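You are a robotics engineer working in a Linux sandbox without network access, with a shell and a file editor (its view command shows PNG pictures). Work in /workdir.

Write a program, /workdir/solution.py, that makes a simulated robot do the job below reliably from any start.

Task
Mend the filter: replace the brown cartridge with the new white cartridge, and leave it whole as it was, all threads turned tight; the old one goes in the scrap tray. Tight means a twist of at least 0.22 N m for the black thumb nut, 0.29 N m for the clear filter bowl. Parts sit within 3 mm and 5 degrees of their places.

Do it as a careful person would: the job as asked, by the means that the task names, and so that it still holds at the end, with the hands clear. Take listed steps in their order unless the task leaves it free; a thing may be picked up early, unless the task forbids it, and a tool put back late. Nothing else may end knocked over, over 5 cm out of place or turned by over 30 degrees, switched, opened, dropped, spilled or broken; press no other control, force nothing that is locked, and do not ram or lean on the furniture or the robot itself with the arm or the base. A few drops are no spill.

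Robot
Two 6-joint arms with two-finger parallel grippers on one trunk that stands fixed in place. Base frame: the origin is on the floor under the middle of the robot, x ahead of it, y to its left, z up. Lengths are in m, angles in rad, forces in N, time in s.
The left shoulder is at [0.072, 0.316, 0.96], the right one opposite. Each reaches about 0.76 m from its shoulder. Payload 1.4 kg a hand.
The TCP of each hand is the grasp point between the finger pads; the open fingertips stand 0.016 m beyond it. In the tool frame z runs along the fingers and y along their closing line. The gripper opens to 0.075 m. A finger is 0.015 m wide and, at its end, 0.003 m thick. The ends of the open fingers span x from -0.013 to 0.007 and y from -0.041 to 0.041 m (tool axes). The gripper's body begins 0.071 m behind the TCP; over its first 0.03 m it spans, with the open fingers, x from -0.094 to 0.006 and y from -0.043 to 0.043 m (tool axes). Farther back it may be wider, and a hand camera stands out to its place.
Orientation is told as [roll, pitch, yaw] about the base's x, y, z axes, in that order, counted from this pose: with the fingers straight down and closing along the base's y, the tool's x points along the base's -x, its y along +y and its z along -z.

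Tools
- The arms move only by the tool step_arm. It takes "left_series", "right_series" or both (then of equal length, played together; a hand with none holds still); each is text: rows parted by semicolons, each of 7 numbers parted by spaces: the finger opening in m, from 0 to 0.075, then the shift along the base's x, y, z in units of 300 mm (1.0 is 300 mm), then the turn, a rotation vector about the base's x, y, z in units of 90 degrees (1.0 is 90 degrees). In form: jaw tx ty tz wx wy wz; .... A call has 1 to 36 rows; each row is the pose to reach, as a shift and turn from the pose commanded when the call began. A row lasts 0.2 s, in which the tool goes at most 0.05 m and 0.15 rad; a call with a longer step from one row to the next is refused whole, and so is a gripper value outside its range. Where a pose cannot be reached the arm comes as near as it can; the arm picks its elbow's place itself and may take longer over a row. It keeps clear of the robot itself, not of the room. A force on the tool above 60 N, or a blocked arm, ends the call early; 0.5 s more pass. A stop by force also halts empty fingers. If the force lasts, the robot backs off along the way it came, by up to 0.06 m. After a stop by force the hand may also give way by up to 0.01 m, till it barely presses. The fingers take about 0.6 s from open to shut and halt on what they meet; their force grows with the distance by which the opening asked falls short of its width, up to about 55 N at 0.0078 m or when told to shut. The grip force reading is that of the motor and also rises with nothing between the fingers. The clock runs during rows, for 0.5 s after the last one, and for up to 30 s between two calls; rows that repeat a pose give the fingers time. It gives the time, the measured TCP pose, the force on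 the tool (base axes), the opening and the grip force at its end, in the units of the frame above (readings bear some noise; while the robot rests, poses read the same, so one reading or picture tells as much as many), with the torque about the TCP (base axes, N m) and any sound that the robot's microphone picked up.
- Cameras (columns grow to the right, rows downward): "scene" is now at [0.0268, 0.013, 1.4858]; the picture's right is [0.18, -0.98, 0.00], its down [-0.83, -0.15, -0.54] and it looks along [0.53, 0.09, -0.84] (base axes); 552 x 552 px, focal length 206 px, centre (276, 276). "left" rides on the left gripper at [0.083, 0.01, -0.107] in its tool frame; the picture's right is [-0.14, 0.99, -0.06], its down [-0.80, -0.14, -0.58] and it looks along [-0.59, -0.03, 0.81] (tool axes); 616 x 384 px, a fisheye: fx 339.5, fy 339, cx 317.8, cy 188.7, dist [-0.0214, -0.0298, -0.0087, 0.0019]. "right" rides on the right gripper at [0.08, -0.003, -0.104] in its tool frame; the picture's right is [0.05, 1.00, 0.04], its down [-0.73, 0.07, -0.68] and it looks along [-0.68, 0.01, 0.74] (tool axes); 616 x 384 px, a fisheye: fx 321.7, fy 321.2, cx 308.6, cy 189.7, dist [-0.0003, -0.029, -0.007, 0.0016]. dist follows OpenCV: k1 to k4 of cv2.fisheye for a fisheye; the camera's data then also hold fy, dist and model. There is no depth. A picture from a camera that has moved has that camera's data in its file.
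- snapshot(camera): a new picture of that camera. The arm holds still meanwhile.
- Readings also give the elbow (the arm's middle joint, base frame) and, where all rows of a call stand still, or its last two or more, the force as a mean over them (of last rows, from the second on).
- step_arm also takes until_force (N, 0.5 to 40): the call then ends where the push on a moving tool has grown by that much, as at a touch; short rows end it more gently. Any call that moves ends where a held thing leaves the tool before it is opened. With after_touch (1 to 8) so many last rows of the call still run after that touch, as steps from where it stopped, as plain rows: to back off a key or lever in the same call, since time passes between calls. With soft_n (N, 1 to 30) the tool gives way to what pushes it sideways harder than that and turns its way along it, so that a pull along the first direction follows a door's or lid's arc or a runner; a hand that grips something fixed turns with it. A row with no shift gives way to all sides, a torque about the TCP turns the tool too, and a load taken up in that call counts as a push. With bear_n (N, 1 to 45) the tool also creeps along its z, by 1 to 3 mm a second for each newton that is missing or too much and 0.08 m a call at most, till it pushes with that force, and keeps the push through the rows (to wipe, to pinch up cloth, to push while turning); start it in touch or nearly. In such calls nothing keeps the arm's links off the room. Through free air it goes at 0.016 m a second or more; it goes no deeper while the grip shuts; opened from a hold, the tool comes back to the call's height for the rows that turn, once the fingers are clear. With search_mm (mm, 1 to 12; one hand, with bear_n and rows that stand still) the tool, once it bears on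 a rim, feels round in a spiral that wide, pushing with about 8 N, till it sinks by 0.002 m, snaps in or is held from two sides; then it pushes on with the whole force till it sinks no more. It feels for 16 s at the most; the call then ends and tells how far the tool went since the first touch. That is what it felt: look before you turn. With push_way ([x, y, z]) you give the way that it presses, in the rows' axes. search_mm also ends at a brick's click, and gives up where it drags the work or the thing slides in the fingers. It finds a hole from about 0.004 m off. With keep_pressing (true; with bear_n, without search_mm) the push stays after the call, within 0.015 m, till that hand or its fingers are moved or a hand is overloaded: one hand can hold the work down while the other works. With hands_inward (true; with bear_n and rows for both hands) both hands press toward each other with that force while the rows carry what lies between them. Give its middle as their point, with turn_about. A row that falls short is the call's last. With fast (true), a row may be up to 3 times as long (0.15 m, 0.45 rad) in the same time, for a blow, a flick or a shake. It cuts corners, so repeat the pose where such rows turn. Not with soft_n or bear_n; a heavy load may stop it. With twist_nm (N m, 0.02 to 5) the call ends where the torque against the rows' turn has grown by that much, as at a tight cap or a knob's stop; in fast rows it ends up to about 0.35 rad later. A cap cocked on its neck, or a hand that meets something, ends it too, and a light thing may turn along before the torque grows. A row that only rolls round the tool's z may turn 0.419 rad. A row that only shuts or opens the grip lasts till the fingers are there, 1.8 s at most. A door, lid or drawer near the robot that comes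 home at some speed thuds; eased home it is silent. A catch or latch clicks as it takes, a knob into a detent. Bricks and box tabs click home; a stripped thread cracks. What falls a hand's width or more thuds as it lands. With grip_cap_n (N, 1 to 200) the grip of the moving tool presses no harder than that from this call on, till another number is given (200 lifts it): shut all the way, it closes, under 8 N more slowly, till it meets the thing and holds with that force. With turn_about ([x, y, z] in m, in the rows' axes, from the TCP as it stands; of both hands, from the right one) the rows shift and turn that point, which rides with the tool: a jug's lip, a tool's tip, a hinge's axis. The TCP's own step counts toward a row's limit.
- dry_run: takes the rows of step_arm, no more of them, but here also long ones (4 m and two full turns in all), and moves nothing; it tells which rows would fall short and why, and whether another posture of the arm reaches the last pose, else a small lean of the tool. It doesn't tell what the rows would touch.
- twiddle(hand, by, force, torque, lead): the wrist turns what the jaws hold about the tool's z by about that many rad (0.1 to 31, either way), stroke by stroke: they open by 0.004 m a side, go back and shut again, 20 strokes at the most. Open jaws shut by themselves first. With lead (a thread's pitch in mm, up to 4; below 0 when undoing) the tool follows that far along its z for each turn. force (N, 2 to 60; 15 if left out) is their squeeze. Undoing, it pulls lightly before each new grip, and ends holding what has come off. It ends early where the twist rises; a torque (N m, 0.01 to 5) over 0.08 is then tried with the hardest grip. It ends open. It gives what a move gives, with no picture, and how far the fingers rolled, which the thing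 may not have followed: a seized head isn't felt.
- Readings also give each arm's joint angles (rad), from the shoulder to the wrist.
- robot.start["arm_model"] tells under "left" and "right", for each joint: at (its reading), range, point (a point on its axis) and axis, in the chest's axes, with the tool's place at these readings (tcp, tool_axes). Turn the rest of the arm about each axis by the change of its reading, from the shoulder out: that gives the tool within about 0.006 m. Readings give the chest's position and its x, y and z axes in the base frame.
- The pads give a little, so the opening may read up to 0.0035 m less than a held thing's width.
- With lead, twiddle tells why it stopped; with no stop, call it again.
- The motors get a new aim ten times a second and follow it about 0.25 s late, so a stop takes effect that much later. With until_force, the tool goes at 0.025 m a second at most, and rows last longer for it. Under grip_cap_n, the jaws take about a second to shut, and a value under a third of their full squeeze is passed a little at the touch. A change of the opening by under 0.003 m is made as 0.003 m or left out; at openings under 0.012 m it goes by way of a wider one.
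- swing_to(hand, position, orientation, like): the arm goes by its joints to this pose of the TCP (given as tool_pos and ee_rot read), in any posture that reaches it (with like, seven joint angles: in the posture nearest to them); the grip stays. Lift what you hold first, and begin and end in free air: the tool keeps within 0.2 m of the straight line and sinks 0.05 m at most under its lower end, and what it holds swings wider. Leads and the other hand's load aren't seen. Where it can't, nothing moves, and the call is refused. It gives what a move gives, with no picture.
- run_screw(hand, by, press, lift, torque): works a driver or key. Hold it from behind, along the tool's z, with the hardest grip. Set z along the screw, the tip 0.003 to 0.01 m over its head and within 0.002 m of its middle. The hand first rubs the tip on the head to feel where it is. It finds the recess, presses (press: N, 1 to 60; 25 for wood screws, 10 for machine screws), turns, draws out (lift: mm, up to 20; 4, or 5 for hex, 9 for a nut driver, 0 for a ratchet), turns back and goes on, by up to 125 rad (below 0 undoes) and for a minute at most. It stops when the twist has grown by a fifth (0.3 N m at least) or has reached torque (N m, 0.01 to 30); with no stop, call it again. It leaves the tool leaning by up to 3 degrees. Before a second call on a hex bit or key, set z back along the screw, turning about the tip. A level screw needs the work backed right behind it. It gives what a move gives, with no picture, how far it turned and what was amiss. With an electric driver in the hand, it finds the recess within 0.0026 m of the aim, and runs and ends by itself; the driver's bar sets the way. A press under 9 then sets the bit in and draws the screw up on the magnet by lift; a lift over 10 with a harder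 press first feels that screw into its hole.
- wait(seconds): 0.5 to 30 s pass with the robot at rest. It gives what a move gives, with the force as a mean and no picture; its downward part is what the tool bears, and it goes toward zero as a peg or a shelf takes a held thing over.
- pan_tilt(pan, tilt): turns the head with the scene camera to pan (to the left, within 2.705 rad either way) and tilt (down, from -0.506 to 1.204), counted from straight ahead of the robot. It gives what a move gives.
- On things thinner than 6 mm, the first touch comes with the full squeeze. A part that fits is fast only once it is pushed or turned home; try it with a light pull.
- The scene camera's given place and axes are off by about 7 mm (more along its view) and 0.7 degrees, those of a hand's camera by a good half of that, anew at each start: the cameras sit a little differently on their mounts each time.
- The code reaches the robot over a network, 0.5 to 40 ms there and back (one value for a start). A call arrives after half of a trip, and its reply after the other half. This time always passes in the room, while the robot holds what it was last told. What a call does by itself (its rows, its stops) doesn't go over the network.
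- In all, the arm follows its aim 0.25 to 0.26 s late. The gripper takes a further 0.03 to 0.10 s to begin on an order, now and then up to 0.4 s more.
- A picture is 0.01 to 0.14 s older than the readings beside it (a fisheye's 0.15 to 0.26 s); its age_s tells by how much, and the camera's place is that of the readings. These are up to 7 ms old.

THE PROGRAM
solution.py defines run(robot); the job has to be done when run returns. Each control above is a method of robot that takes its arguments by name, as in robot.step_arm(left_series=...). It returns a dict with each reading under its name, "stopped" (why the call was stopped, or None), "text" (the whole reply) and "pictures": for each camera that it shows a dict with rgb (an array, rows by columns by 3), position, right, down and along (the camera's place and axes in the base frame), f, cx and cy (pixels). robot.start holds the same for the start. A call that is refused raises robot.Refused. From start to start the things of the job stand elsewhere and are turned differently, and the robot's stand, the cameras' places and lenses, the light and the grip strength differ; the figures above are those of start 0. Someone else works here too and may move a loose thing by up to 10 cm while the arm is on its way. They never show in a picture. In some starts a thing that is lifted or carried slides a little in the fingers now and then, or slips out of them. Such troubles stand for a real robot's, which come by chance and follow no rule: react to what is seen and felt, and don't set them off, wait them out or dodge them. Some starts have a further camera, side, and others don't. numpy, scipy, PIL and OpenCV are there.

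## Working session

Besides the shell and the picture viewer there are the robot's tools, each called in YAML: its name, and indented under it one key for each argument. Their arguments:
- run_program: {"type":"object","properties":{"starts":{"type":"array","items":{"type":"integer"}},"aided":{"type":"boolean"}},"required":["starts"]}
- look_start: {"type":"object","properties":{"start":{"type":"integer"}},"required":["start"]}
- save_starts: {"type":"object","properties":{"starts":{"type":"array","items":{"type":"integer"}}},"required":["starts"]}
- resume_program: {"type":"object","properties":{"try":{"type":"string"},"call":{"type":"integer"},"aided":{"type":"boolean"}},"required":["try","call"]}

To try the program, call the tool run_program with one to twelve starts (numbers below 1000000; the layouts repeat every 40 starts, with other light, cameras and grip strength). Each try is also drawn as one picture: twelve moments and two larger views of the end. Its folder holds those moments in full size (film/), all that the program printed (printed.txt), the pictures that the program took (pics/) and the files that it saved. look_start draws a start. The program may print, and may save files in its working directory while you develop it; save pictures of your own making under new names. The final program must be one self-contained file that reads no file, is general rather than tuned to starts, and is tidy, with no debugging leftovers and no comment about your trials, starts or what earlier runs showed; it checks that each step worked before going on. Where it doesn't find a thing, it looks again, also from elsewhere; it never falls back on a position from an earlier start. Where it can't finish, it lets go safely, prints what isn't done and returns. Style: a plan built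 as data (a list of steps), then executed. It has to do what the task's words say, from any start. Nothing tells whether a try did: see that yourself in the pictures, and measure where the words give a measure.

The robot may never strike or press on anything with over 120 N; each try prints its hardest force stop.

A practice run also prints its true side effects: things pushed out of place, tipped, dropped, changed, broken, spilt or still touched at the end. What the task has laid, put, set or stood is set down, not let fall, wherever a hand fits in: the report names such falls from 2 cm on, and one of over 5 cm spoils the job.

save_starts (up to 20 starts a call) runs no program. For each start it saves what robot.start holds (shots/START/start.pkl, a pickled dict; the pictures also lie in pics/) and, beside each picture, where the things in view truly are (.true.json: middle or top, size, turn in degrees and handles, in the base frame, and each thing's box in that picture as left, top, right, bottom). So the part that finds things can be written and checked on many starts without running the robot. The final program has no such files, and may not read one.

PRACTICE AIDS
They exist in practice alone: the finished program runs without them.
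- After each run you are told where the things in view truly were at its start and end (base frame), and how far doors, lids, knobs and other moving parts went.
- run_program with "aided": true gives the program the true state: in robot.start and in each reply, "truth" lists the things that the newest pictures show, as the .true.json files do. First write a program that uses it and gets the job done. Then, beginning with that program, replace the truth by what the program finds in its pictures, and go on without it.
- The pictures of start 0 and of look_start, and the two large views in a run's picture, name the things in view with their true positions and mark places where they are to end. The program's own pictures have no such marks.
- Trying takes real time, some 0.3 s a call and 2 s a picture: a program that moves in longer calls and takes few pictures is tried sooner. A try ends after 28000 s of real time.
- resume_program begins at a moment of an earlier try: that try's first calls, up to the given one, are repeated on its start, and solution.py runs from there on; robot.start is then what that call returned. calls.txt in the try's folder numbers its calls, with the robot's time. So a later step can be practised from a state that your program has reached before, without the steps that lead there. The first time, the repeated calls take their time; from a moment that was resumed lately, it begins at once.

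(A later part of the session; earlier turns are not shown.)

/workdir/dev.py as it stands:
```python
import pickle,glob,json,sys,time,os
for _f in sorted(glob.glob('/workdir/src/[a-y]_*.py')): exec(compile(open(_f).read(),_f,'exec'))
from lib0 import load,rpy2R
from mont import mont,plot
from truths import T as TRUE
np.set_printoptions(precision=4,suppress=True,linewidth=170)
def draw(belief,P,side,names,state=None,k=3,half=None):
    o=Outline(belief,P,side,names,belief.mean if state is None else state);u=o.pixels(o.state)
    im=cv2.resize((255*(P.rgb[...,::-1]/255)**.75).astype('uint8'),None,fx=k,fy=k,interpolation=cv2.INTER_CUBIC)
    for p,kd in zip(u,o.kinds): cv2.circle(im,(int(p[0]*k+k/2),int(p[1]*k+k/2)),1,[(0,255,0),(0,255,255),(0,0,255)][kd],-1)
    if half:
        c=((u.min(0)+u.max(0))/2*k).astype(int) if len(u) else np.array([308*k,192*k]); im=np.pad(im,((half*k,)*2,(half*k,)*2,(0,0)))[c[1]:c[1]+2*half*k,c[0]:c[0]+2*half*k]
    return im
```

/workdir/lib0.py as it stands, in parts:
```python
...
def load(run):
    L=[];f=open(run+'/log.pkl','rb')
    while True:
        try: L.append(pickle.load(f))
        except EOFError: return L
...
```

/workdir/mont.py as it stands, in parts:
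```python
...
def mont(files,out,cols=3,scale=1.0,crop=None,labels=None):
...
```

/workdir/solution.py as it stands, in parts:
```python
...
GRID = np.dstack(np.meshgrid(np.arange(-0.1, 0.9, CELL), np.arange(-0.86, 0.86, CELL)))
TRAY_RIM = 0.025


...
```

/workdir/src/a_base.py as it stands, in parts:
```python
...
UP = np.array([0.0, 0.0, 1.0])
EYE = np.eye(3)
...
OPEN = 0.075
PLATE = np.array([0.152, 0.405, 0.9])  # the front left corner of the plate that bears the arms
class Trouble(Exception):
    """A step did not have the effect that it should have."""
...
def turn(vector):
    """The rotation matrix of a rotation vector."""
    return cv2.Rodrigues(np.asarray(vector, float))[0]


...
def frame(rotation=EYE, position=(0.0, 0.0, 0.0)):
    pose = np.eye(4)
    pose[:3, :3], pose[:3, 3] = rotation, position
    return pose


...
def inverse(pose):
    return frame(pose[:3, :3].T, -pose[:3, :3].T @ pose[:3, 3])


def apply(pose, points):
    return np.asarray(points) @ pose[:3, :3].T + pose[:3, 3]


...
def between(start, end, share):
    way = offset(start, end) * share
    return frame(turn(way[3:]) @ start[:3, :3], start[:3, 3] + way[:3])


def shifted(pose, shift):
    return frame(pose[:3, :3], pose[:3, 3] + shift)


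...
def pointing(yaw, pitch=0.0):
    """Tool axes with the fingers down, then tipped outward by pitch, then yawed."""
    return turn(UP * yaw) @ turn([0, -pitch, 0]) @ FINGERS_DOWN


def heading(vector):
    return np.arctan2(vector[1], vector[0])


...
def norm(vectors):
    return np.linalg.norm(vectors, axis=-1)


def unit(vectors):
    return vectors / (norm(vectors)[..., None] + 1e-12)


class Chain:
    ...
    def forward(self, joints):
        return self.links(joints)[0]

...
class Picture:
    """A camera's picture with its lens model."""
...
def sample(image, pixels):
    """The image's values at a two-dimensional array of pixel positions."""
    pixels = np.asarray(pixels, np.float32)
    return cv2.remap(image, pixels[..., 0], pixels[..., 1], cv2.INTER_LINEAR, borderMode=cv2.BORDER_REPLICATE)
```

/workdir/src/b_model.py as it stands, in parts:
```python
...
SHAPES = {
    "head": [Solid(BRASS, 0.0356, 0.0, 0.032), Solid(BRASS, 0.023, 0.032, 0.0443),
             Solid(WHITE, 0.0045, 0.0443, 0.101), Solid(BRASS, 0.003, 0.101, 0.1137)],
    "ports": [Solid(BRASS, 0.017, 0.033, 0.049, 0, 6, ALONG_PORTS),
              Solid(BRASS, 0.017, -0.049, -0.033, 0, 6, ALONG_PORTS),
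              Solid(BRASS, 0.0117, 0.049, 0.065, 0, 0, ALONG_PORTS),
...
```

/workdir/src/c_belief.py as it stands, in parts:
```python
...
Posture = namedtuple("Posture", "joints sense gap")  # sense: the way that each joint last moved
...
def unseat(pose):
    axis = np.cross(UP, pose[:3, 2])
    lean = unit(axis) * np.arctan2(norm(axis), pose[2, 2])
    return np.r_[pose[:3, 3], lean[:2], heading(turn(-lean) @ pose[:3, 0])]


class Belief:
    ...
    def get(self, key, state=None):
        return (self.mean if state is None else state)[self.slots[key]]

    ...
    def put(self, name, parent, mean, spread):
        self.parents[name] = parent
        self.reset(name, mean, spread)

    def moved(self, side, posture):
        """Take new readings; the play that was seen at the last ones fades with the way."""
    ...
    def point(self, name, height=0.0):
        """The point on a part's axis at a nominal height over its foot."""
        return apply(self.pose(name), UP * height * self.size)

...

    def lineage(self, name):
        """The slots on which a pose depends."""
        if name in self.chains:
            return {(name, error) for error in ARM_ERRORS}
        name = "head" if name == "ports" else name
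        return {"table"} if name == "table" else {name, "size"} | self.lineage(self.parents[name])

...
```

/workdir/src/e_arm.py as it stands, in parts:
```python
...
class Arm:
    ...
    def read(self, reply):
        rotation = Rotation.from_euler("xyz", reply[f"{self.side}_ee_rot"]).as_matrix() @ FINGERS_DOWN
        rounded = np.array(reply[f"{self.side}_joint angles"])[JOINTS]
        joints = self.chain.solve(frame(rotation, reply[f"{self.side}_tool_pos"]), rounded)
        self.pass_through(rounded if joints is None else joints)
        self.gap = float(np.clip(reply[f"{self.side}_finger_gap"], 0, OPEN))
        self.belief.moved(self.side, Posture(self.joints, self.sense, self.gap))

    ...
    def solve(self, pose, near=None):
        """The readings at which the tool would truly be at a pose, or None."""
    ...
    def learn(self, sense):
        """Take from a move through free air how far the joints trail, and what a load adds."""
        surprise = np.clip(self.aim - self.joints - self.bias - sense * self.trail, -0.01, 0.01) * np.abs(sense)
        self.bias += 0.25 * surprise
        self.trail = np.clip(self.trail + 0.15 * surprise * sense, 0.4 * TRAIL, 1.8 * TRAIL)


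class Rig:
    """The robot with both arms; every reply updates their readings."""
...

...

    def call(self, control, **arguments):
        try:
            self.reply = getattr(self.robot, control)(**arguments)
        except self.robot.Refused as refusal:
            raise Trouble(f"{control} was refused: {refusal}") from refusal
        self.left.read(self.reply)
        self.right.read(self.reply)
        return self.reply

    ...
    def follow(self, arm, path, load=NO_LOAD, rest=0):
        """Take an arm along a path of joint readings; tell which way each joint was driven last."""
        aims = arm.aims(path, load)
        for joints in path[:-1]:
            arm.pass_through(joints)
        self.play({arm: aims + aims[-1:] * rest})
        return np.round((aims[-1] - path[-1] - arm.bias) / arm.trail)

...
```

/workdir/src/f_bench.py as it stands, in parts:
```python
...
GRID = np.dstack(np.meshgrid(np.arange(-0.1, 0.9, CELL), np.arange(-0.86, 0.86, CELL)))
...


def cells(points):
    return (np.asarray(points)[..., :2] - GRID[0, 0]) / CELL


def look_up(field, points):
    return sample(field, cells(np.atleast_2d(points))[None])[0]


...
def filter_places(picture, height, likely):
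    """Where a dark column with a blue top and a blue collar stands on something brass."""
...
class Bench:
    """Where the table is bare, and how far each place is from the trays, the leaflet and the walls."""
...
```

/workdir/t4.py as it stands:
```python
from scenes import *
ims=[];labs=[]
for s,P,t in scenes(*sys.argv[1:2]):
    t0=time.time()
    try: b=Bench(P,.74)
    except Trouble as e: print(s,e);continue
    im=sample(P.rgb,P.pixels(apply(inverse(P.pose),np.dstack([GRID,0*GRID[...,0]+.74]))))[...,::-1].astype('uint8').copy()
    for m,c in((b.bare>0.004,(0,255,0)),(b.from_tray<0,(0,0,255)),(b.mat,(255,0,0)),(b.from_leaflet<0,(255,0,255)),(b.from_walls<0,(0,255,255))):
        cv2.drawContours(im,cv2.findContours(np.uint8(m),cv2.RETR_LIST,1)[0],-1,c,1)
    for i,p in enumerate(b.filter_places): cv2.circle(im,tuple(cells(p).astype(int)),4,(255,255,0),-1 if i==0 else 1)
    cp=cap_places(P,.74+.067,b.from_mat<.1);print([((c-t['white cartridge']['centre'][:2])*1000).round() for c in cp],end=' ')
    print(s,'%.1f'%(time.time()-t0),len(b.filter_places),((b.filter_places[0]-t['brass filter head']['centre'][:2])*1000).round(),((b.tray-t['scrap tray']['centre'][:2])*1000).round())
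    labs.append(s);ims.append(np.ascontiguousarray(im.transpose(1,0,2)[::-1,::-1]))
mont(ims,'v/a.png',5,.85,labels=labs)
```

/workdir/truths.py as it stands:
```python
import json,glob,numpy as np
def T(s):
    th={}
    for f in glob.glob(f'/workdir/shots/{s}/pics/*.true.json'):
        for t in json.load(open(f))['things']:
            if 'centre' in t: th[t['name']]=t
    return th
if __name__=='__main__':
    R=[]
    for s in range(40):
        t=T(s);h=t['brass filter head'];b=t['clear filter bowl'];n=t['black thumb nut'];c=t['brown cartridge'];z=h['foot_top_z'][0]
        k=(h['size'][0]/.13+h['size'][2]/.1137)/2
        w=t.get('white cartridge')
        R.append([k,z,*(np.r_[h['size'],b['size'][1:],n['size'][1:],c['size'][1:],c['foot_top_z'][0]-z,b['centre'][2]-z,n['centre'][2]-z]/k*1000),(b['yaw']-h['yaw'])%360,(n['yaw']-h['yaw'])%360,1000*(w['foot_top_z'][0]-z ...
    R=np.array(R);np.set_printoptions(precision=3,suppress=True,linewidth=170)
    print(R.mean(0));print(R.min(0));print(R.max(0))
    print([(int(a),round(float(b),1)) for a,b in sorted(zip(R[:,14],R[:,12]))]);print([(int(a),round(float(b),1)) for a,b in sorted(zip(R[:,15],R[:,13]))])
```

View /workdir/v/b.png

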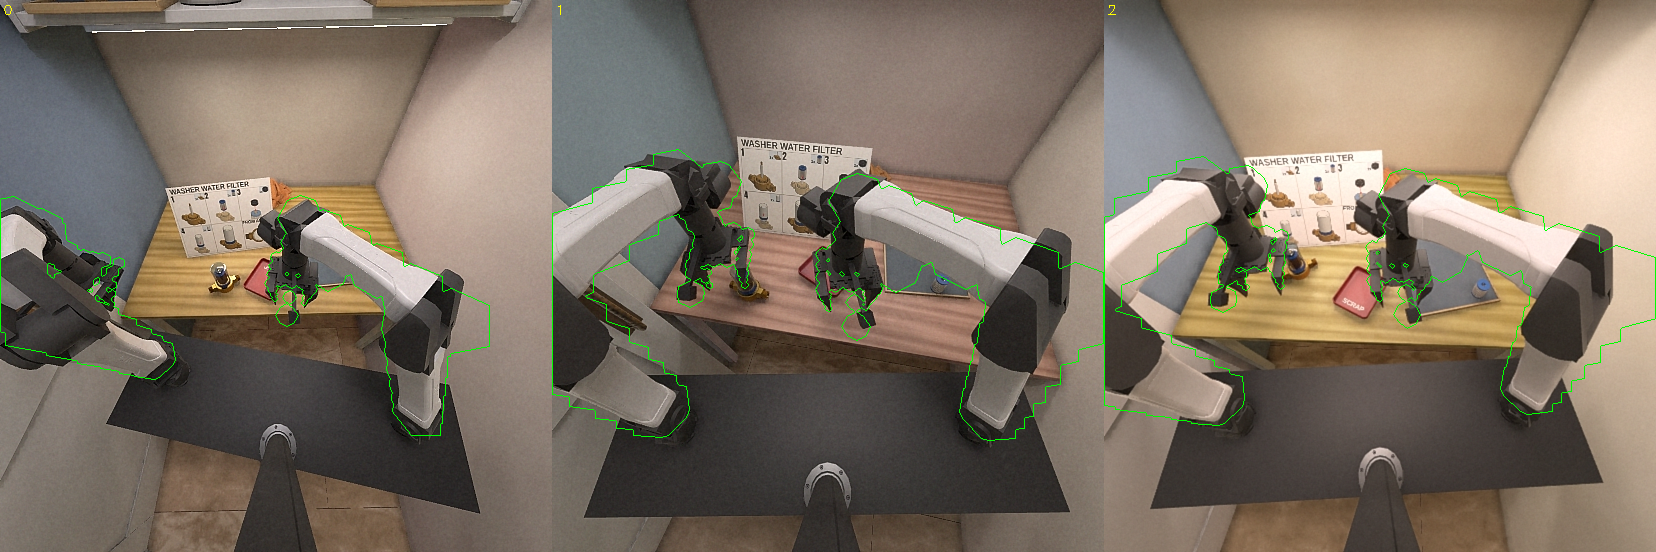

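View /workdir/v/a.png

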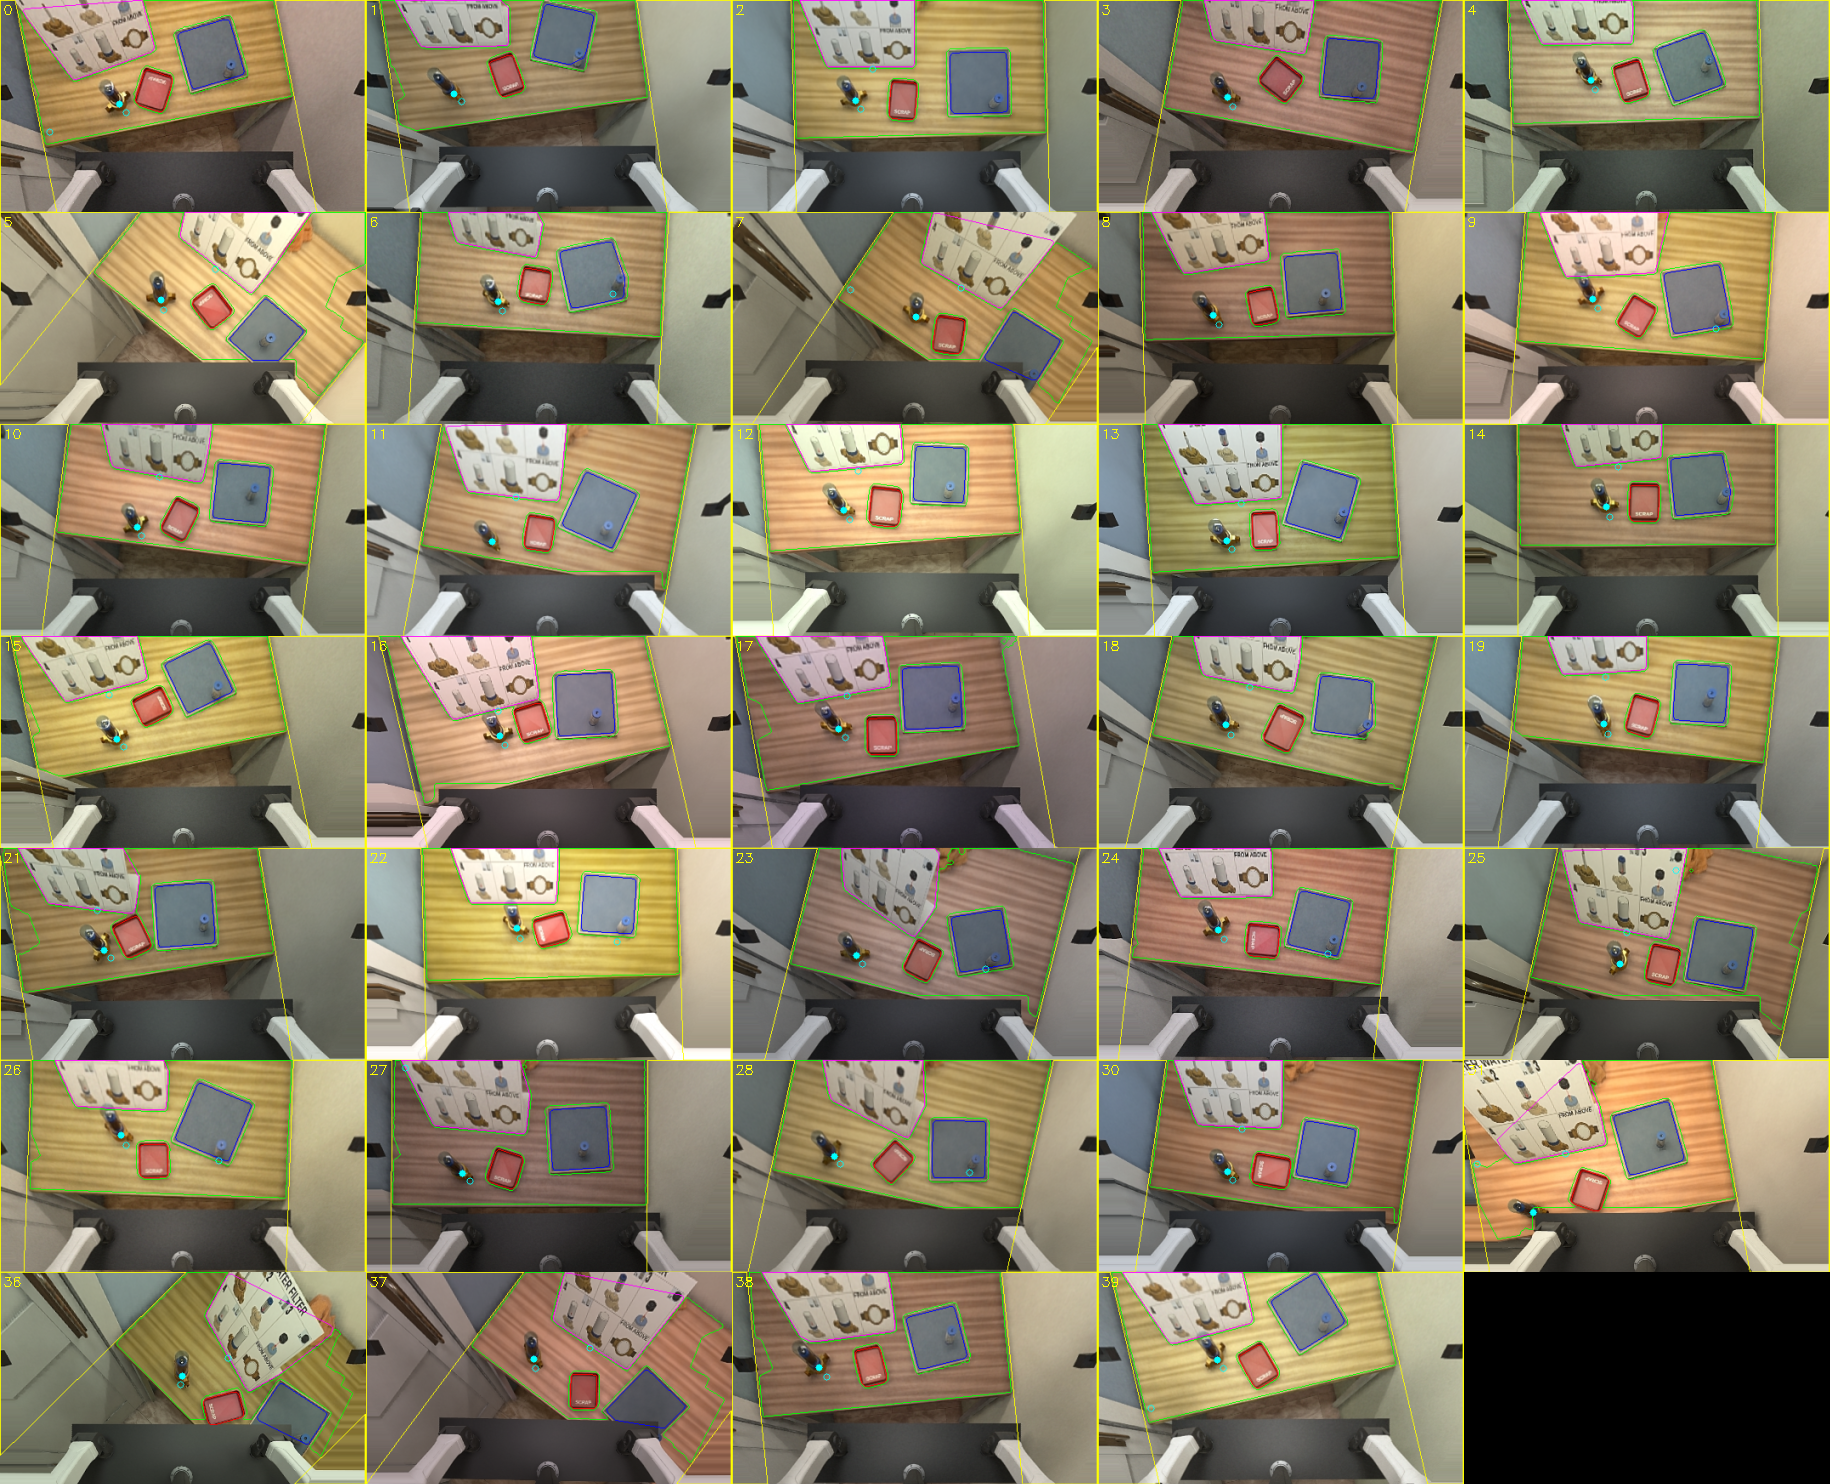

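```bash
cd /workdir && cat > src/g_room.py <<'E'
# --------------------------------------------------------------------------
# Keeping clear of things
# --------------------------------------------------------------------------

# Spheres (x, y, z, radius) that fill a finger, the rest of a hand, and the parts.
FINGER_SPHERES = np.array([[0.0, 0.002, 0.01, 0.007], [-0.003, 0.004, -0.01, 0.009], [-0.02, 0.004, -0.012, 0.009],
                           *([x, 0.008, -0.032, 0.012] for x in (-0.005, -0.037)),
                           *([x, 0.012, -0.057, 0.015] for x in (-0.008, -0.035, -0.062, -0.09))])
HAND_SPHERES = np.array([*([x, y, -0.08, 0.019] for x in (-0.01, -0.044, -0.078) for y in (-0.027, 0.0, 0.027)),
                         *([-0.044, 0.0, z, 0.033] for z in (-0.115, -0.145, -0.175)),
                         [0.02, 0.0, -0.124, 0.014], [0.055, 0.0, -0.124, 0.014]])
CAMERA_SPHERE = [[0.0, 0.0, -0.013, 0.021]]
CARTRIDGE_SPHERES = [[0, 0, 0.016, 0.022], [0, 0, 0.044, 0.023]]
PART_SPHERES = {
    "head": [*([x, y, 0.016, 0.018] for x in (-0.015, 0.015) for y in (-0.02, 0.02)),
             [0, 0, 0.08, 0.008], [0, 0, 0.106, 0.008]],
    "ports": [[side * x, 0, 0.0165, radius] for side in (1, -1) for x, radius in ((0.041, 0.018), (0.057, 0.014))],
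    "old": CARTRIDGE_SPHERES,
    "new": CARTRIDGE_SPHERES,
    "nut": [[0, 0, 0.009, 0.015]],
    "bowl": [[0, 0, z, 0.032] for z in (0.022, 0.047, 0.073)],
}
ROOMY = 0.025  # a clearance that needs no thought
STRAIGHT_ELBOW = 0.38


def placed_spheres(pose, spheres):
    spheres = np.reshape(spheres, (-1, 4))
    return np.c_[apply(pose, spheres[:, :3]), spheres[:, 3]]


def arm_spheres(arm, joints, gap, held=()):
    _, points, axes = arm.chain.links(joints)
    tool = arm.belief.tool(arm.side, None, joints)
    fingers = [(FINGER_SPHERES + [0, gap / 2, 0, 0]) * [1, side, 1, 1] for side in (1, -1)]
    hand = np.vstack([*fingers, HAND_SPHERES, placed_spheres(arm.belief.mounts[arm.side], CAMERA_SPHERE), *held])
    wrist = apply(tool, [-0.044, 0, -0.166])
    elbow = points[2] + 0.05 * np.cross(unit(points[3] - points[2]), axes[2])
    links = [(wrist + 0.055 * axes[4], wrist + 0.085 * axes[4], 2), (points[3], elbow, 6), (points[2], points[1], 6)]
    return np.vstack([placed_spheres(tool, hand)] + [np.linspace([*a, 0.04], [*b, 0.04], n) for a, b, n in links])


def gap_between(spheres, others):
    return (norm(spheres[:, None, :3] - others[:, :3]) - spheres[:, 3:] - others[:, 3]).min()


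def cover(picture, arm):
    """Mark in a picture what an arm hides."""
    spheres = placed_spheres(inverse(picture.pose), arm_spheres(arm, arm.joints, arm.gap))
    around = np.vstack([EYE, -EYE, unit(np.mgrid[-1:2:2, -1:2:2, -1:2:2].reshape(3, -1).T)])
    for *centre, radius in spheres[spheres[:, 2] > 2 * spheres[:, 3]]:
        pixels = picture.pixels(centre + around * (radius + 0.03 * centre[2]))
        cv2.fillConvexPoly(picture.covered, cv2.convexHull(pixels.astype(np.int32)), 1)


class Obstacles:
    """All that one arm, with what it holds, has to keep clear of."""

    def __init__(self, rig, arm, ignore=()):
        belief, other = rig.belief, rig.other(arm)
        self.arm, self.bench, self.table = arm, rig.bench, belief.table
        self.bodies = [] if other in ignore else [arm_spheres(other, other.joints, other.gap)]
        self.held = []
        for name, spheres in PART_SPHERES.items():
            if name in belief.borne_by(arm.side):
                self.held.append(placed_spheres(inverse(arm.pose) @ belief.pose(name), spheres))
            elif name not in ignore:
                self.bodies.append(placed_spheres(belief.pose(name), spheres))

    def clearances(self, joints, gap):
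        """The arm's distance from each obstacle."""
        spheres = arm_spheres(self.arm, joints, gap, self.held)
        x, y, z, radius = spheres.T
        height = z - self.table
        blocks = [(-1, height),
                  (look_up(self.bench.from_tray, spheres) - 0.01, height - TRAY_RIM),
                  (look_up(self.bench.from_leaflet, spheres) + 0.25 * height - 0.01, height - LEAFLET_HEIGHT),
                  (look_up(self.bench.from_walls, spheres) - 0.07, -1),
                  (np.maximum(x - PLATE[0], np.abs(y) - PLATE[1]), z - PLATE[2] + 0.01)]
        return np.array([(np.maximum(beside, above) - radius).min() for beside, above in blocks]
                        + [gap_between(spheres, body) for body in self.bodies])

    def strain(self, poses, gap):
        """How near some tool poses come to the joints' limits and to obstacles; 1 and more is too near."""
        worst, joints = 0.0, None
        for pose in poses:
            joints = self.arm.solve(pose, joints)
            if joints is None:
                return np.inf
            spare = np.r_[joints - self.arm.chain.low, self.arm.chain.high - joints, joints[2] - STRAIGHT_ELBOW]
            nearness = np.r_[1.2 - spare / 0.25, 1 - self.clearances(joints, gap)[1:] / ROOMY]
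            worst = max(worst, norm(np.maximum(nearness, 0)) + 0.02 * joints[5] ** 2)
        return worst

    def route(self, goal, stride):
        """Joint readings from where the arm is to a goal, lifted over what stands between."""
        arm = self.arm
        needed = np.minimum(ROOMY, np.minimum(*(self.clearances(end, arm.gap) for end in (arm.joints, goal))))
        routes = []
        for lift in (0.0, 0.02, 0.05, 0.09, 0.14, 0.22):
            floor = min(arm.chain.forward(end)[2, 3] for end in (arm.joints, goal)) + lift
            corners = [arm.joints, self.raised(arm.joints, floor), self.raised(goal, floor), goal]
            path = [joints for a, b in zip(corners, corners[1:])
                    for joints in np.linspace(a, b, int(np.ceil(np.abs(b - a).max() / stride)) + 1)[1:]] or [goal]
            lack = max((needed - self.clearances(joints, arm.gap)).max() for joints in path)
            if lack < 0.003:
                return path
            routes.append((lack, path))
        lack, path = min(routes, key=lambda route: route[0])
        if lack > ROOMY - 0.005:
            raise Trouble(f"the {arm.side} arm finds no free way")
        return path

    def raised(self, joints, height):
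        """The posture lifted to a height, with the tool tipped outward as far as it has to be."""
        pose, _, axes = self.arm.chain.links(joints)
        for pitch in np.arange(0, 1.2, 0.15) if height > pose[2, 3] else ():
            higher = self.arm.chain.solve(frame(turn(-pitch * axes[1]) @ pose[:3, :3], [*pose[:2, 3], height]), joints)
            if higher is not None and higher[2] > STRAIGHT_ELBOW:
                return higher
        return joints


def travel(rig, arm, pose, stride=0.1):
    """Take a tool to a pose by a way that is clear, and come to rest."""
    goal = arm.solve(pose)
    if goal is None:
        raise Trouble(f"the {arm.side} hand cannot reach {np.round(pose[:3, 3], 3)}")
    arm.learn(rig.follow(arm, Obstacles(rig, arm).route(goal, stride), rest=3))


E
python - <<'E'
import re
def sub(f,a,b,c=1):
    s=open(f).read();assert a in s,(f,a);open(f,'w').write(s.replace(a,b) if c==0 else s.replace(a,b,c))
sub('src/f_bench.py','TRAY_RIM = 0.025\n','TRAY_RIM, TRAY_FLOOR, MAT_TOP, LEAFLET_HEIGHT = 0.025, 0.004, 0.009, 0.29\n')
sub('src/c_belief.py','''    def lineage(self, name):''','''    def borne_by(self, parent):
        """All the parts that hang on a parent, also by way of others."""
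        children = [name for name in SHAPES if self.parents.get(name, "head") == parent]
        return [name for child in children for name in (child, *self.borne_by(child))]

    def lineage(self, name):''')
sub('src/e_arm.py','''    def call(self, control''','''    def other(self, arm):
        return self.right if arm is self.left else self.left

    def call(self, control''')
E
cat > sub.py <<'E'
def sub(f,a,b,c=1):
    f=f if '/' in f or f.endswith('.py') else __import__('glob').glob('/workdir/src/%s_*.py'%f)[0]
    s=open(f).read();assert a in s,(f,a);assert c==0 or s.count(a)==1,(f,a,s.count(a));open(f,'w').write(s.replace(a,b))
E
cat > scenes.py <<'E'
from dev import *
class Fake:
    def __init__(s,st): s.start=st
def mkrig(st):
    st=dict(st,pictures={k:dict(v,rgb=np.zeros((4,4,3))) for k,v in st['pictures'].items()});return Rig(Fake(st))
def scenes(pat='runs/02[012]_*',which=-1,only=None):
    for r in sorted(glob.glob(pat),key=lambda r:int(r.split('start')[1])):
        s=int(r.split('start')[1])
        if only and s not in only: continue
        LL=load(r);st=LL[0][2]
        f=[x for x in sorted(glob.glob(r+'/pics/*scene.png')) if not x.endswith('000_scene.png')];L=[x for n,k,x in LL if n=='snapshot' and 'scene' in x['pictures']]
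        if not L: continue
        t=TRUE(s%40)
        if s%40==37: t['white cartridge']=dict(centre=[0.106,-0.473,0.769])
        if s%40==38: t['scrap tray']=dict(centre=[0.454,0.204,0.76])
        P=Picture(dict(L[which]['pictures']['scene'],rgb=cv2.imread(f[which])[...,::-1]))
        last=[x for n,k,x in LL if 'left_joint angles' in x][-1]
        rig=mkrig(st)
        for a in (rig.left,rig.right): a.read(last);cover(P,a)
        P.rig=rig
        yield s,P,t
E
python t4.py | awk '{print}' | grep -E '\] (7|36|37) ' | cut -c1-150
cat > t5.py <<'E'
from scenes import *
s,P,t=next(scenes(only=[27]));rig=P.rig;L,R=rig.left,rig.right
def port_pose(H,phi=30,psi=20,r=.058):
    u=H[:3,0];w=turn(u*np.radians(phi))@UP;a=np.radians(psi)
    z=-(w*np.cos(a)+u*np.sin(a));x=-(u*np.cos(a)-w*np.sin(a));Rm=np.array([x,np.cross(z,x),z]).T
    return frame(Rm,H[:3,3]+(UP*.0165+u*r)-Rm@[-.002,0,.009])
yaws=np.arange(-.8,2.1,.2);print(' '*34,yaws.round(1))
for spot in [(.38,.25),(.45,.3),(.42,.15),(.38,.03),(.36,.38)]:
  c=np.array([*spot,.74]);b=heading(R.chain.base-c)
  LS=[]
  for y in yaws:
    q=L.solve(frame(pointing(y),c+UP*.113));LS.append(None if q is None else arm_spheres(L,q,.07))
  for lead in (40,50,60,70,80,90,100):
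    H=frame(turn(UP*(b+np.radians(lead))),c);q=R.solve(port_pose(H))
    if q is None: continue
    S=arm_spheres(R,q,.025)
    print(spot,lead,'az %4.0f'%(np.degrees(b)+lead),q[2:].round(1),np.array([-99 if l is None else int(1000*gap_between(S,l)) for l in LS]))
print(gap_between(S,placed_spheres(shifted(H,UP*.033),PART_SPHERES['bowl'])),gap_between(S,placed_spheres(shifted(H,UP*.1),PART_SPHERES['bowl'])),(S[:,2]-S[:,3]-.74).round(3))
E
python t5.py
```

```text
[array([-1.,  4.]), array([ 67., 188.]), array([135., -88.])] 7 0.2 3 [ 3. -1.] [ 7. -2.]
[array([-11.,  -2.]), array([ 73., 198.]), array([ 93., -70.])] 36 0.2 3 [-15.   0.] [-7.  1.]
[array([ 6., -3.]), array([138., -91.]), array([ 58., -19.])] 37 0.2 3 [ 5. -9.] [11. -5.]
                                   [-0.8 -0.6 -0.4 -0.2 -0.   0.2  0.4  0.6  0.8  1.   1.2  1.4  1.6  1.8  2. ]
(0.38, 0.25) 50 az  -70 [1.5 0.  1.5 2. ] [13 19 22 28 34 32 33 35 40 46 38 29 21 14  9]
(0.38, 0.25) 60 az  -60 [1.3 0.1 1.4 1.9] [ 9 13 19 23 29 34 32 33 36 41 46 37 28 20 14]
(0.38, 0.25) 70 az  -50 [1.1 0.3 1.3 1.7] [ 7  9 14 20 24 30 34 32 33 37 42 45 36 28 20]
(0.38, 0.25) 80 az  -40 [0.8 0.5 1.2 1.5] [ 5  8 10 15 20 25 31 33 32 34 37 43 44 35 27]
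(0.42, 0.15) 50 az  -79 [ 1.8 -0.1  1.5  2. ] [ 17  21  27  33  33  32  35  39  44  40  32  23  16 -99 -99]
(0.42, 0.15) 60 az  -69 [ 1.7 -0.1  1.4  1.8] [ 12  18  22  28  34  33  33  35  40  45  39  31  23 -99 -99]
(0.42, 0.15) 70 az  -59 [1.5 0.1 1.3 1.7] [  9  13  19  22  29  34  32  33  36  40  46  38  30 -99 -99]
(0.42, 0.15) 80 az  -49 [1.3 0.3 1.2 1.5] [  7   9  13  19  23  30  34  32  33  36  41  46  37 -99 -99]
(0.42, 0.15) 90 az  -39 [1.  0.5 1.1 1.3] [  4   8   9  14  20  24  31  34  33  34  37  42  38 -99 -99]
(0.42, 0.15) 100 az  -29 [0.5 0.9 1.  1.1] [  0   5   8  10  15  20  25  32  33  32  34  38  38 -99 -99]
(0.38, 0.03) 50 az  -84 [ 2.4 -0.5  1.5  2. ] [ 20  24  30  34  32  33  37  41  45  36  28  20 -99 -99 -99]
(0.38, 0.03) 60 az  -74 [ 2.3 -0.3  1.3  1.8] [ 15  20  24  31  33  32  34  37  42  44  35  27 -99 -99 -99]
(0.38, 0.03) 70 az  -64 [ 2.1 -0.2  1.2  1.6] [ 10  16  20  25  32  33  33  34  38  43  43  34 -99 -99 -99]
(0.38, 0.03) 80 az  -54 [ 2.  -0.   1.1  1.4] [  8  11  16  21  26  33  33  33  35  39  44  38 -99 -99 -99]
(0.38, 0.03) 90 az  -44 [1.8 0.2 1.1 1.2] [  6   8  12  17  22  27  33  33  33  35  39  42 -99 -99 -99]
(0.38, 0.03) 100 az  -34 [1.6 0.4 1.  1. ] [  2   6   9  12  18  22  28  34  33  33  36  40 -99 -99 -99]
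0.3400528144870255 0.35132666728346507 [0.017 0.031 0.028 0.047 0.038 0.066 0.058 0.05  0.041 0.002 0.015 0.011 0.027 0.017 0.041 0.033 0.025 0.017 0.054 0.068 0.081 0.044 0.058 0.071 0.034 0.047 0.061 0.072
 0.096 0.121 0.117 0.128 0.124 0.092 0.085 0.178 0.218 0.258 0.297 0.337 0.377 0.338 0.306 0.275 0.243 0.211 0.18 ]
```

```bash
cd /workdir && cat > src/h_plan.py <<'E'
# --------------------------------------------------------------------------
# Choosing grips and places
# --------------------------------------------------------------------------

Grip = namedtuple("Grip", "height width opening force")
GRIPS = {
    "head": Grip(0.105, 0.0548, OPEN, 40),  # the whole filter, by its bowl
    "bowl": Grip(0.078, 0.0548, 0.072, 35),
    "nut": Grip(0.019, 0.0266, 0.044, 35),
    "old": Grip(0.048, 0.0378, 0.062, 20),
    "new": Grip(0.046, 0.0378, 0.062, 20),
}
GRIP_LINE = np.array([-0.003, 0.0, 0.0])  # the middle of the pads, from the TCP
SEATS = {"bowl": 0.0333, "nut": 0.1025, "old": 0.0443, "new": 0.0443}  # over the head's foot
ROD_TIP = 0.1137
NUT_TOP = 0.118


def grip_pose(point, yaw, pitch=0.0):
    axes = pointing(yaw, pitch)
    return frame(axes, point - axes @ GRIP_LINE)


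def backed(pose, distance):
    return shifted(pose, -distance * pose[:3, 2])


def port_pose(head, size):
    """The grip on the port along the head's x, leaning away so that the other hand can turn above it."""
    port = head[:3, 0]
    slant = turn(port * np.radians(30)) @ UP
    axes = np.array([-port, np.cross(slant, port), -slant]).T @ turn([0, np.radians(20), 0])
    return frame(axes, apply(head, np.array([0.058, 0, 0.0165]) * size) - axes @ [-0.002, 0, 0.009])


def bearing(arm, point):
    return heading(point[:2] - arm.chain.base[:2])


def sweep(rig, head):
    """The yaws between which the left hand can turn over the head while the right one holds it."""
    port = heading(head[:3, 0])
    return port + 0.85, min(port + 2.7, bearing(rig.left, head[:3, 3]) + 1.85)


def easiest(choices, cost, what):
    costs = [cost(choice) for choice in choices]
    if min(costs, default=np.inf) > 3:
        raise Trouble(f"there is no room for {what}")
    return choices[np.argmin(costs)]


def free_spots(rig, margin):
    """Places on the bare table that the left hand may reach from above."""
    spots = GRID[::4, ::4][rig.bench.bare[::4, ::4] > margin]
    spots = spots[np.abs(norm(spots - rig.left.chain.base[:2]) - 0.37) < 0.13]
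    return np.c_[spots, np.full(len(spots), rig.belief.table)]


def choose_station(rig):
    """Where and how to stand the head so that both hands can work on it."""
    left, right = (Obstacles(rig, arm, [rig.other(arm), *SHAPES]) for arm in (rig.left, rig.right))

    def cost(head):
        spot, hold, (first, last) = head[:3, 3], port_pose(head, 1.0), sweep(rig, head)
        strains = [right.strain([hold, backed(hold, 0.06)], 0.036)]
        if strains[0] < 3:
            strains += [left.strain([grip_pose(spot + UP * 0.14, yaw) for yaw in np.linspace(first, last, 5)]
                                    + [grip_pose(spot + UP * 0.215, last)], OPEN),
                        max(0, 0.1 - look_up(rig.bench.from_edges, spot)[0]) / 0.06,
                        max(0, 0.1 - look_up(rig.bench.bare, spot)[0]) / 0.08,
                        max(0, norm(spot[:2] - rig.right.chain.base[:2]) - 0.6) / 0.1]
        return norm(np.array(strains)) + 0.5 * norm(spot - rig.belief.point("head"))

    heads = [frame(turn(UP * (bearing(rig.right, spot) - lag)), spot) for spot in free_spots(rig, 0.045)
             for lag in (1.75, 2.0) if norm(spot[:2] - rig.right.chain.base[:2]) < 0.7]
    return easiest(heads, cost, "working on the filter")


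def choose_parking(rig, name):
    """A place for a part that is taken off: near the head, but out of both hands' way."""
    belief, obstacles = rig.belief, Obstacles(rig, rig.left)
    head = belief.pose("head")
    others = [belief.point(other) for other, parent in belief.parents.items() if parent == "table"]

    def cost(spot):
        hand = grip_pose(spot + UP * GRIPS[name].height, bearing(rig.left, spot) + 0.9)
        return norm(np.array([obstacles.strain([hand, backed(hand, 0.06)], OPEN),
                              max(0, 0.15 - look_up(rig.bench.from_edges, spot)[0]) / 0.12,
                              max(0, 0.07 - look_up(rig.bench.bare, spot)[0]) / 0.06,
                              max(0, 0.13 - norm(others - spot).min()) / 0.04,
                              max(0, unit(spot - head[:3, 3]) @ head[:3, 0] + 0.2),
                              2 * norm(spot - head[:3, 3])]))

    spots = free_spots(rig, 0.035)
    return easiest(spots[norm(spots - head[:3, 3]) < 0.3], cost, f"setting the {name} down")


E
cat > t6.py <<'E'
from scenes import *
import dev
ims=[];labs=[]
E0=dev.easiest
def ez(ch,cost,what):
    c=E0(ch,cost,what);print('%.2f'%cost(c),end=' ');return c
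dev.easiest=ez
for s,P,t in scenes(only=[int(a) for a in sys.argv[1:]]):
    rig=P.rig;B=rig.belief;b=rig.bench=Bench(P,.74);L,R=rig.left,rig.right;t0=time.time();print(s,end=': ')
    B.put('head','table',[*b.filter_places[0],0,0,0,0],0);B.put('new','table',[*t['white cartridge']['centre'][:2],0,0,0,0],0)
    for n in('old','nut','bowl'): B.put(n,'head',[0,0,SEATS[n],0,0,0],0)
    im=sample(P.rgb,P.pixels(apply(inverse(P.pose),np.dstack([GRID,0*GRID[...,0]+.74]))))[...,::-1].astype('uint8').copy()
    try:
        H=choose_station(rig);B.put('head','table',unseat(shifted(H,-UP*.74)),0)
        c=lambda p:tuple(cells(p).astype(int))
        cv2.circle(im,c(H[:3,3]),9,(0,255,0),1);cv2.line(im,c(H[:3,3]),c(apply(H,[.065,0,0])),(0,255,0),2)
        R.joints=R.solve(port_pose(H,1));B.moved('right',Posture(R.joints,R.sense,.03))
        for n,r in(('bowl',7),('nut',3)):
            p=choose_parking(rig,n);B.put(n,'table',[*p[:2],0,0,0,0],0);cv2.circle(im,c(p),r,(255,0,0),1)
        print(H[:2,3],'L %.2f R %.2f edge %.3f'%(norm(H[:2,3]-L.chain.base[:2]),norm(H[:2,3]-R.chain.base[:2]),look_up(b.from_edges,H[:3,3])[0]),np.round(sweep(rig,H),2),'%.1fs'%(time.time()-t0))
    except Trouble as e: print(e)
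    labs.append(s);ims.append(np.ascontiguousarray(im.transpose(1,0,2)[::-1,::-1][40:200,40:280]))
mont(ims,'v/a.png',7,labels=labs)
E
python t6.py
```

```text
0: 1.32 0.70 1.69 [0.396 0.02 ] L 0.44 R 0.46 edge 0.061 [-0.14  1.15] 2.7s
1: 1.11 0.54 1.16 [0.412 0.116] L 0.40 R 0.54 edge 0.062 [-0.28  1.37] 3.8s
2: 0.93 0.77 2.47 [0.348 0.324] L 0.29 R 0.69 edge 0.100 [-0.01  1.84] 9.9s
3: 0.98 0.73 1.81 [0.412 0.276] L 0.35 R 0.67 edge 0.075 [-0.13  1.72] 8.3s
4: 1.29 0.54 1.06 [0.38 0.02] L 0.43 R 0.45 edge 0.055 [-0.36  1.13] 4.1s
5: 1.11 1.32 1.98 [0.476 0.132] L 0.45 R 0.60 edge 0.076 [-0.1   1.47] 5.7s
6: 1.18 0.31 0.55 [0.412 0.148] L 0.38 R 0.57 edge 0.068 [-0.25  1.44] 5.2s
7: 0.62 1.26 2.13 [0.412 0.084] L 0.41 R 0.52 edge 0.093 [-0.07  1.3 ] 7.1s
8: 1.55 0.30 1.35 [0.348 0.324] L 0.29 R 0.69 edge 0.052 [-0.01  1.84] 6.2s
9: 0.90 0.26 0.97 [0.38 0.26] L 0.32 R 0.65 edge 0.120 [0.15 1.73] 9.2s
10: 0.97 0.27 1.39 [0.428 0.228] L 0.38 R 0.64 edge 0.092 [0.06 1.66] 5.7s
11: 0.79 0.39 1.65 [0.348 0.276] L 0.29 R 0.64 edge 0.085 [0.21 1.77] 8.5s
12: 1.35 0.68 0.89 [0.396 0.036] L 0.43 R 0.48 edge 0.055 [-0.11  1.18] 2.2s
13: 0.86 0.30 1.40 [0.3   0.292] L 0.24 R 0.64 edge 0.088 [0.29 1.82] 8.1s
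14: 1.01 0.30 1.09 [0.412 0.292] L 0.35 R 0.69 edge 0.092 [-0.12  1.73] 7.3s
15: 0.51 0.33 0.58 [0.396 0.164] L 0.36 R 0.57 edge 0.082 [-0.21  1.47] 7.3s
16: 0.34 0.33 0.55 [0.316 0.084] L 0.33 R 0.46 edge 0.092 [-0.17  1.15] 10.1s
17: 1.01 0.81 0.91 [0.364 0.004] L 0.42 R 0.43 edge 0.076 [-0.11  1.08] 3.3s
18: 0.96 0.35 1.36 [0.428 0.228] L 0.37 R 0.64 edge 0.083 [0.06 1.66] 5.5s
19: 1.67 0.46 0.72 [0.46 0.18] L 0.42 R 0.62 edge 0.083 [-0.02  1.56] 3.5s
21: 1.04 0.55 1.23 [0.364 0.148] L 0.34 R 0.54 edge 0.056 [-0.18  1.39] 2.1s
22: 0.45 0.26 0.88 [0.364 0.244] L 0.31 R 0.62 edge 0.088 [0.16 1.67] 11.6s
23: 0.11 0.27 0.80 [0.364 0.212] L 0.32 R 0.60 edge 0.108 [0.13 1.57] 10.7s
24: 1.44 0.71 1.31 [ 0.348 -0.012] L 0.42 R 0.41 edge 0.048 [-0.11  1.02] 2.8s
25: 0.10 0.26 1.25 [0.332 0.18 ] L 0.30 R 0.55 edge 0.126 [0.16 1.43] 11.3s
26: 0.97 0.78 1.20 [0.332 0.004] L 0.40 R 0.41 edge 0.070 [-0.06  1.02] 4.5s
27: 0.46 0.92 1.18 [0.3   0.052] L 0.35 R 0.43 edge 0.088 [0.07 1.05] 5.2s
28: 0.84 0.74 0.95 [0.316 0.004] L 0.39 R 0.40 edge 0.076 [-0.03  0.99] 4.7s
30: 0.94 0.27 1.26 [0.348 0.276] L 0.29 R 0.64 edge 0.102 [0.21 1.77] 9.0s
31: 0.79 0.70 1.08 [ 0.284 -0.012] L 0.38 R 0.36 edge 0.082 [0.01 0.9 ] 5.2s
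36: 0.76 0.65 2.28 [0.364 0.004] L 0.42 R 0.43 edge 0.085 [-0.11  1.08] 5.9s
37: 0.89 0.84 2.62 [0.428 0.068] L 0.44 R 0.52 edge 0.083 [-0.11  1.29] 5.6s
38: 0.67 0.74 1.22 [0.364 0.052] L 0.39 R 0.47 edge 0.088 [-0.04  1.17] 5.2s
39: 1.35 0.26 1.01 [0.316 0.34 ] L 0.26 R 0.69 edge 0.066 [0.04 1.89] 6.6s
```

View /workdir/v/a.png

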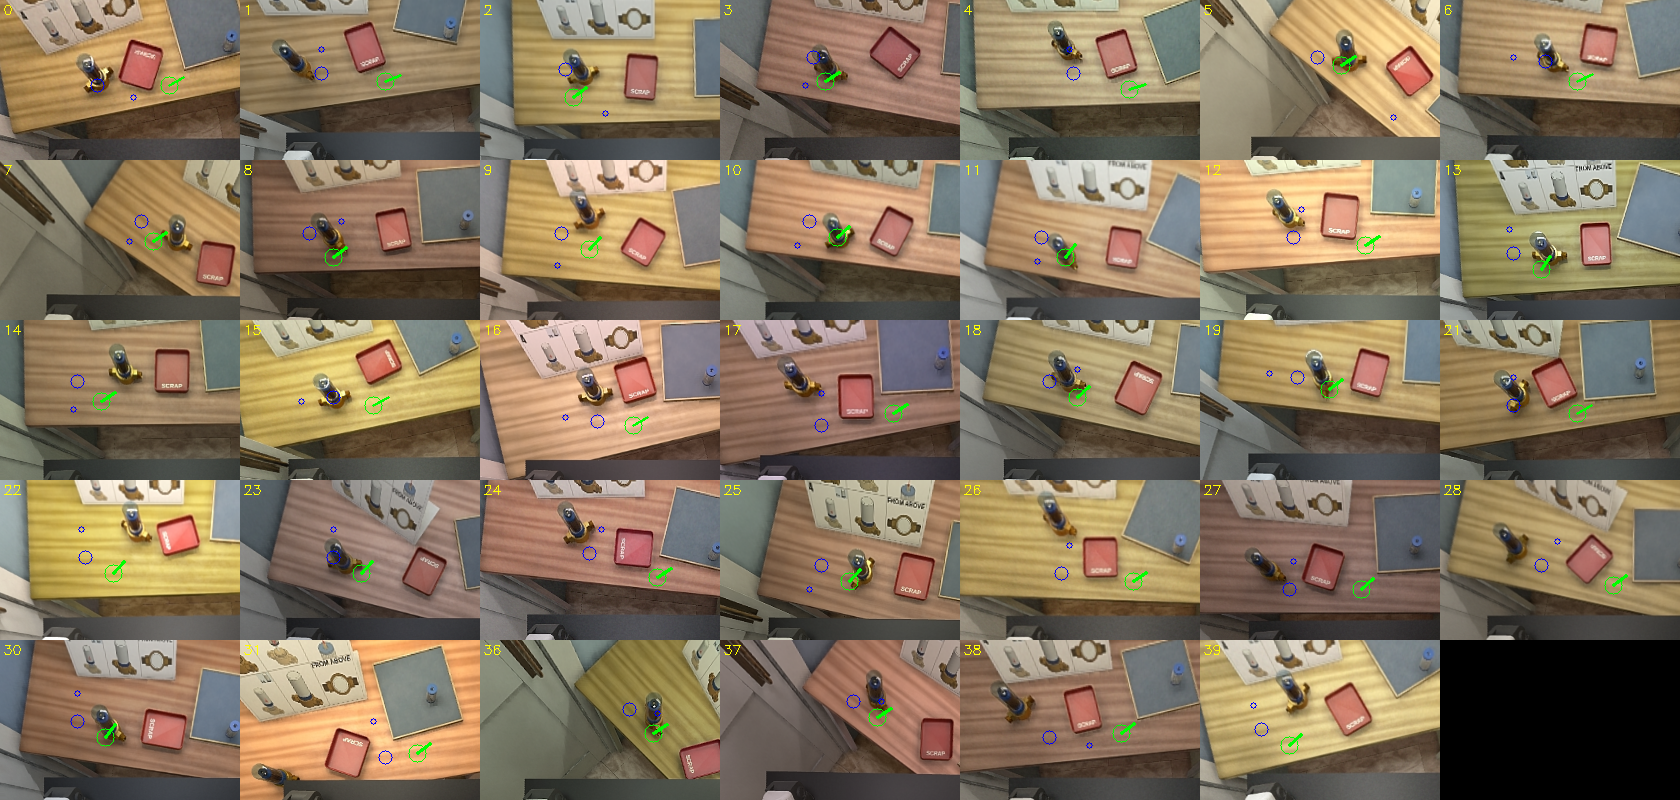

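```bash
cd /workdir && sed -i 's/w=turn(u\*np.radians(phi))/w=turn(-u*np.radians(phi))/; s/for lead in (40,50,60,70,80,90,100)/for lead in (-40,-50,-60,-70,-80,-90)/; s/(.45,.3)/(.44,.25)/; $d' t5.py && python t5.py
```

```text
                                   [-0.8 -0.6 -0.4 -0.2 -0.   0.2  0.4  0.6  0.8  1.   1.2  1.4  1.6  1.8  2. ]
```

```bash
cd /workdir && cat >> t5.py <<'E'
c=np.array([.38,.25,.74]);b=heading(R.chain.base-c)
R.chain.low[5]=-4;R.chain.high[5]=4
for lead in (-50,-70,-90):
    H=frame(turn(UP*(b+np.radians(lead))),c);Pp=port_pose(H)
    for q6 in (0,-1.5,1.5): print(lead,q6,R.chain.solve(Pp,np.array([-1,1,1.2,.3,1.57,q6])))
E
python t5.py
```

```text
                                   [-0.8 -0.6 -0.4 -0.2 -0.   0.2  0.4  0.6  0.8  1.   1.2  1.4  1.6  1.8  2. ]
-50 0 None
-50 -1.5 [ 1.1939  0.998   1.48    0.045   1.6181 -2.0393]
-50 1.5 None
-70 0 None
-70 -1.5 [ 1.2781  1.1644  1.1188  0.3022  1.8609 -1.6743]
-70 1.5 None
-90 0 None
-90 -1.5 None
-90 1.5 None
```

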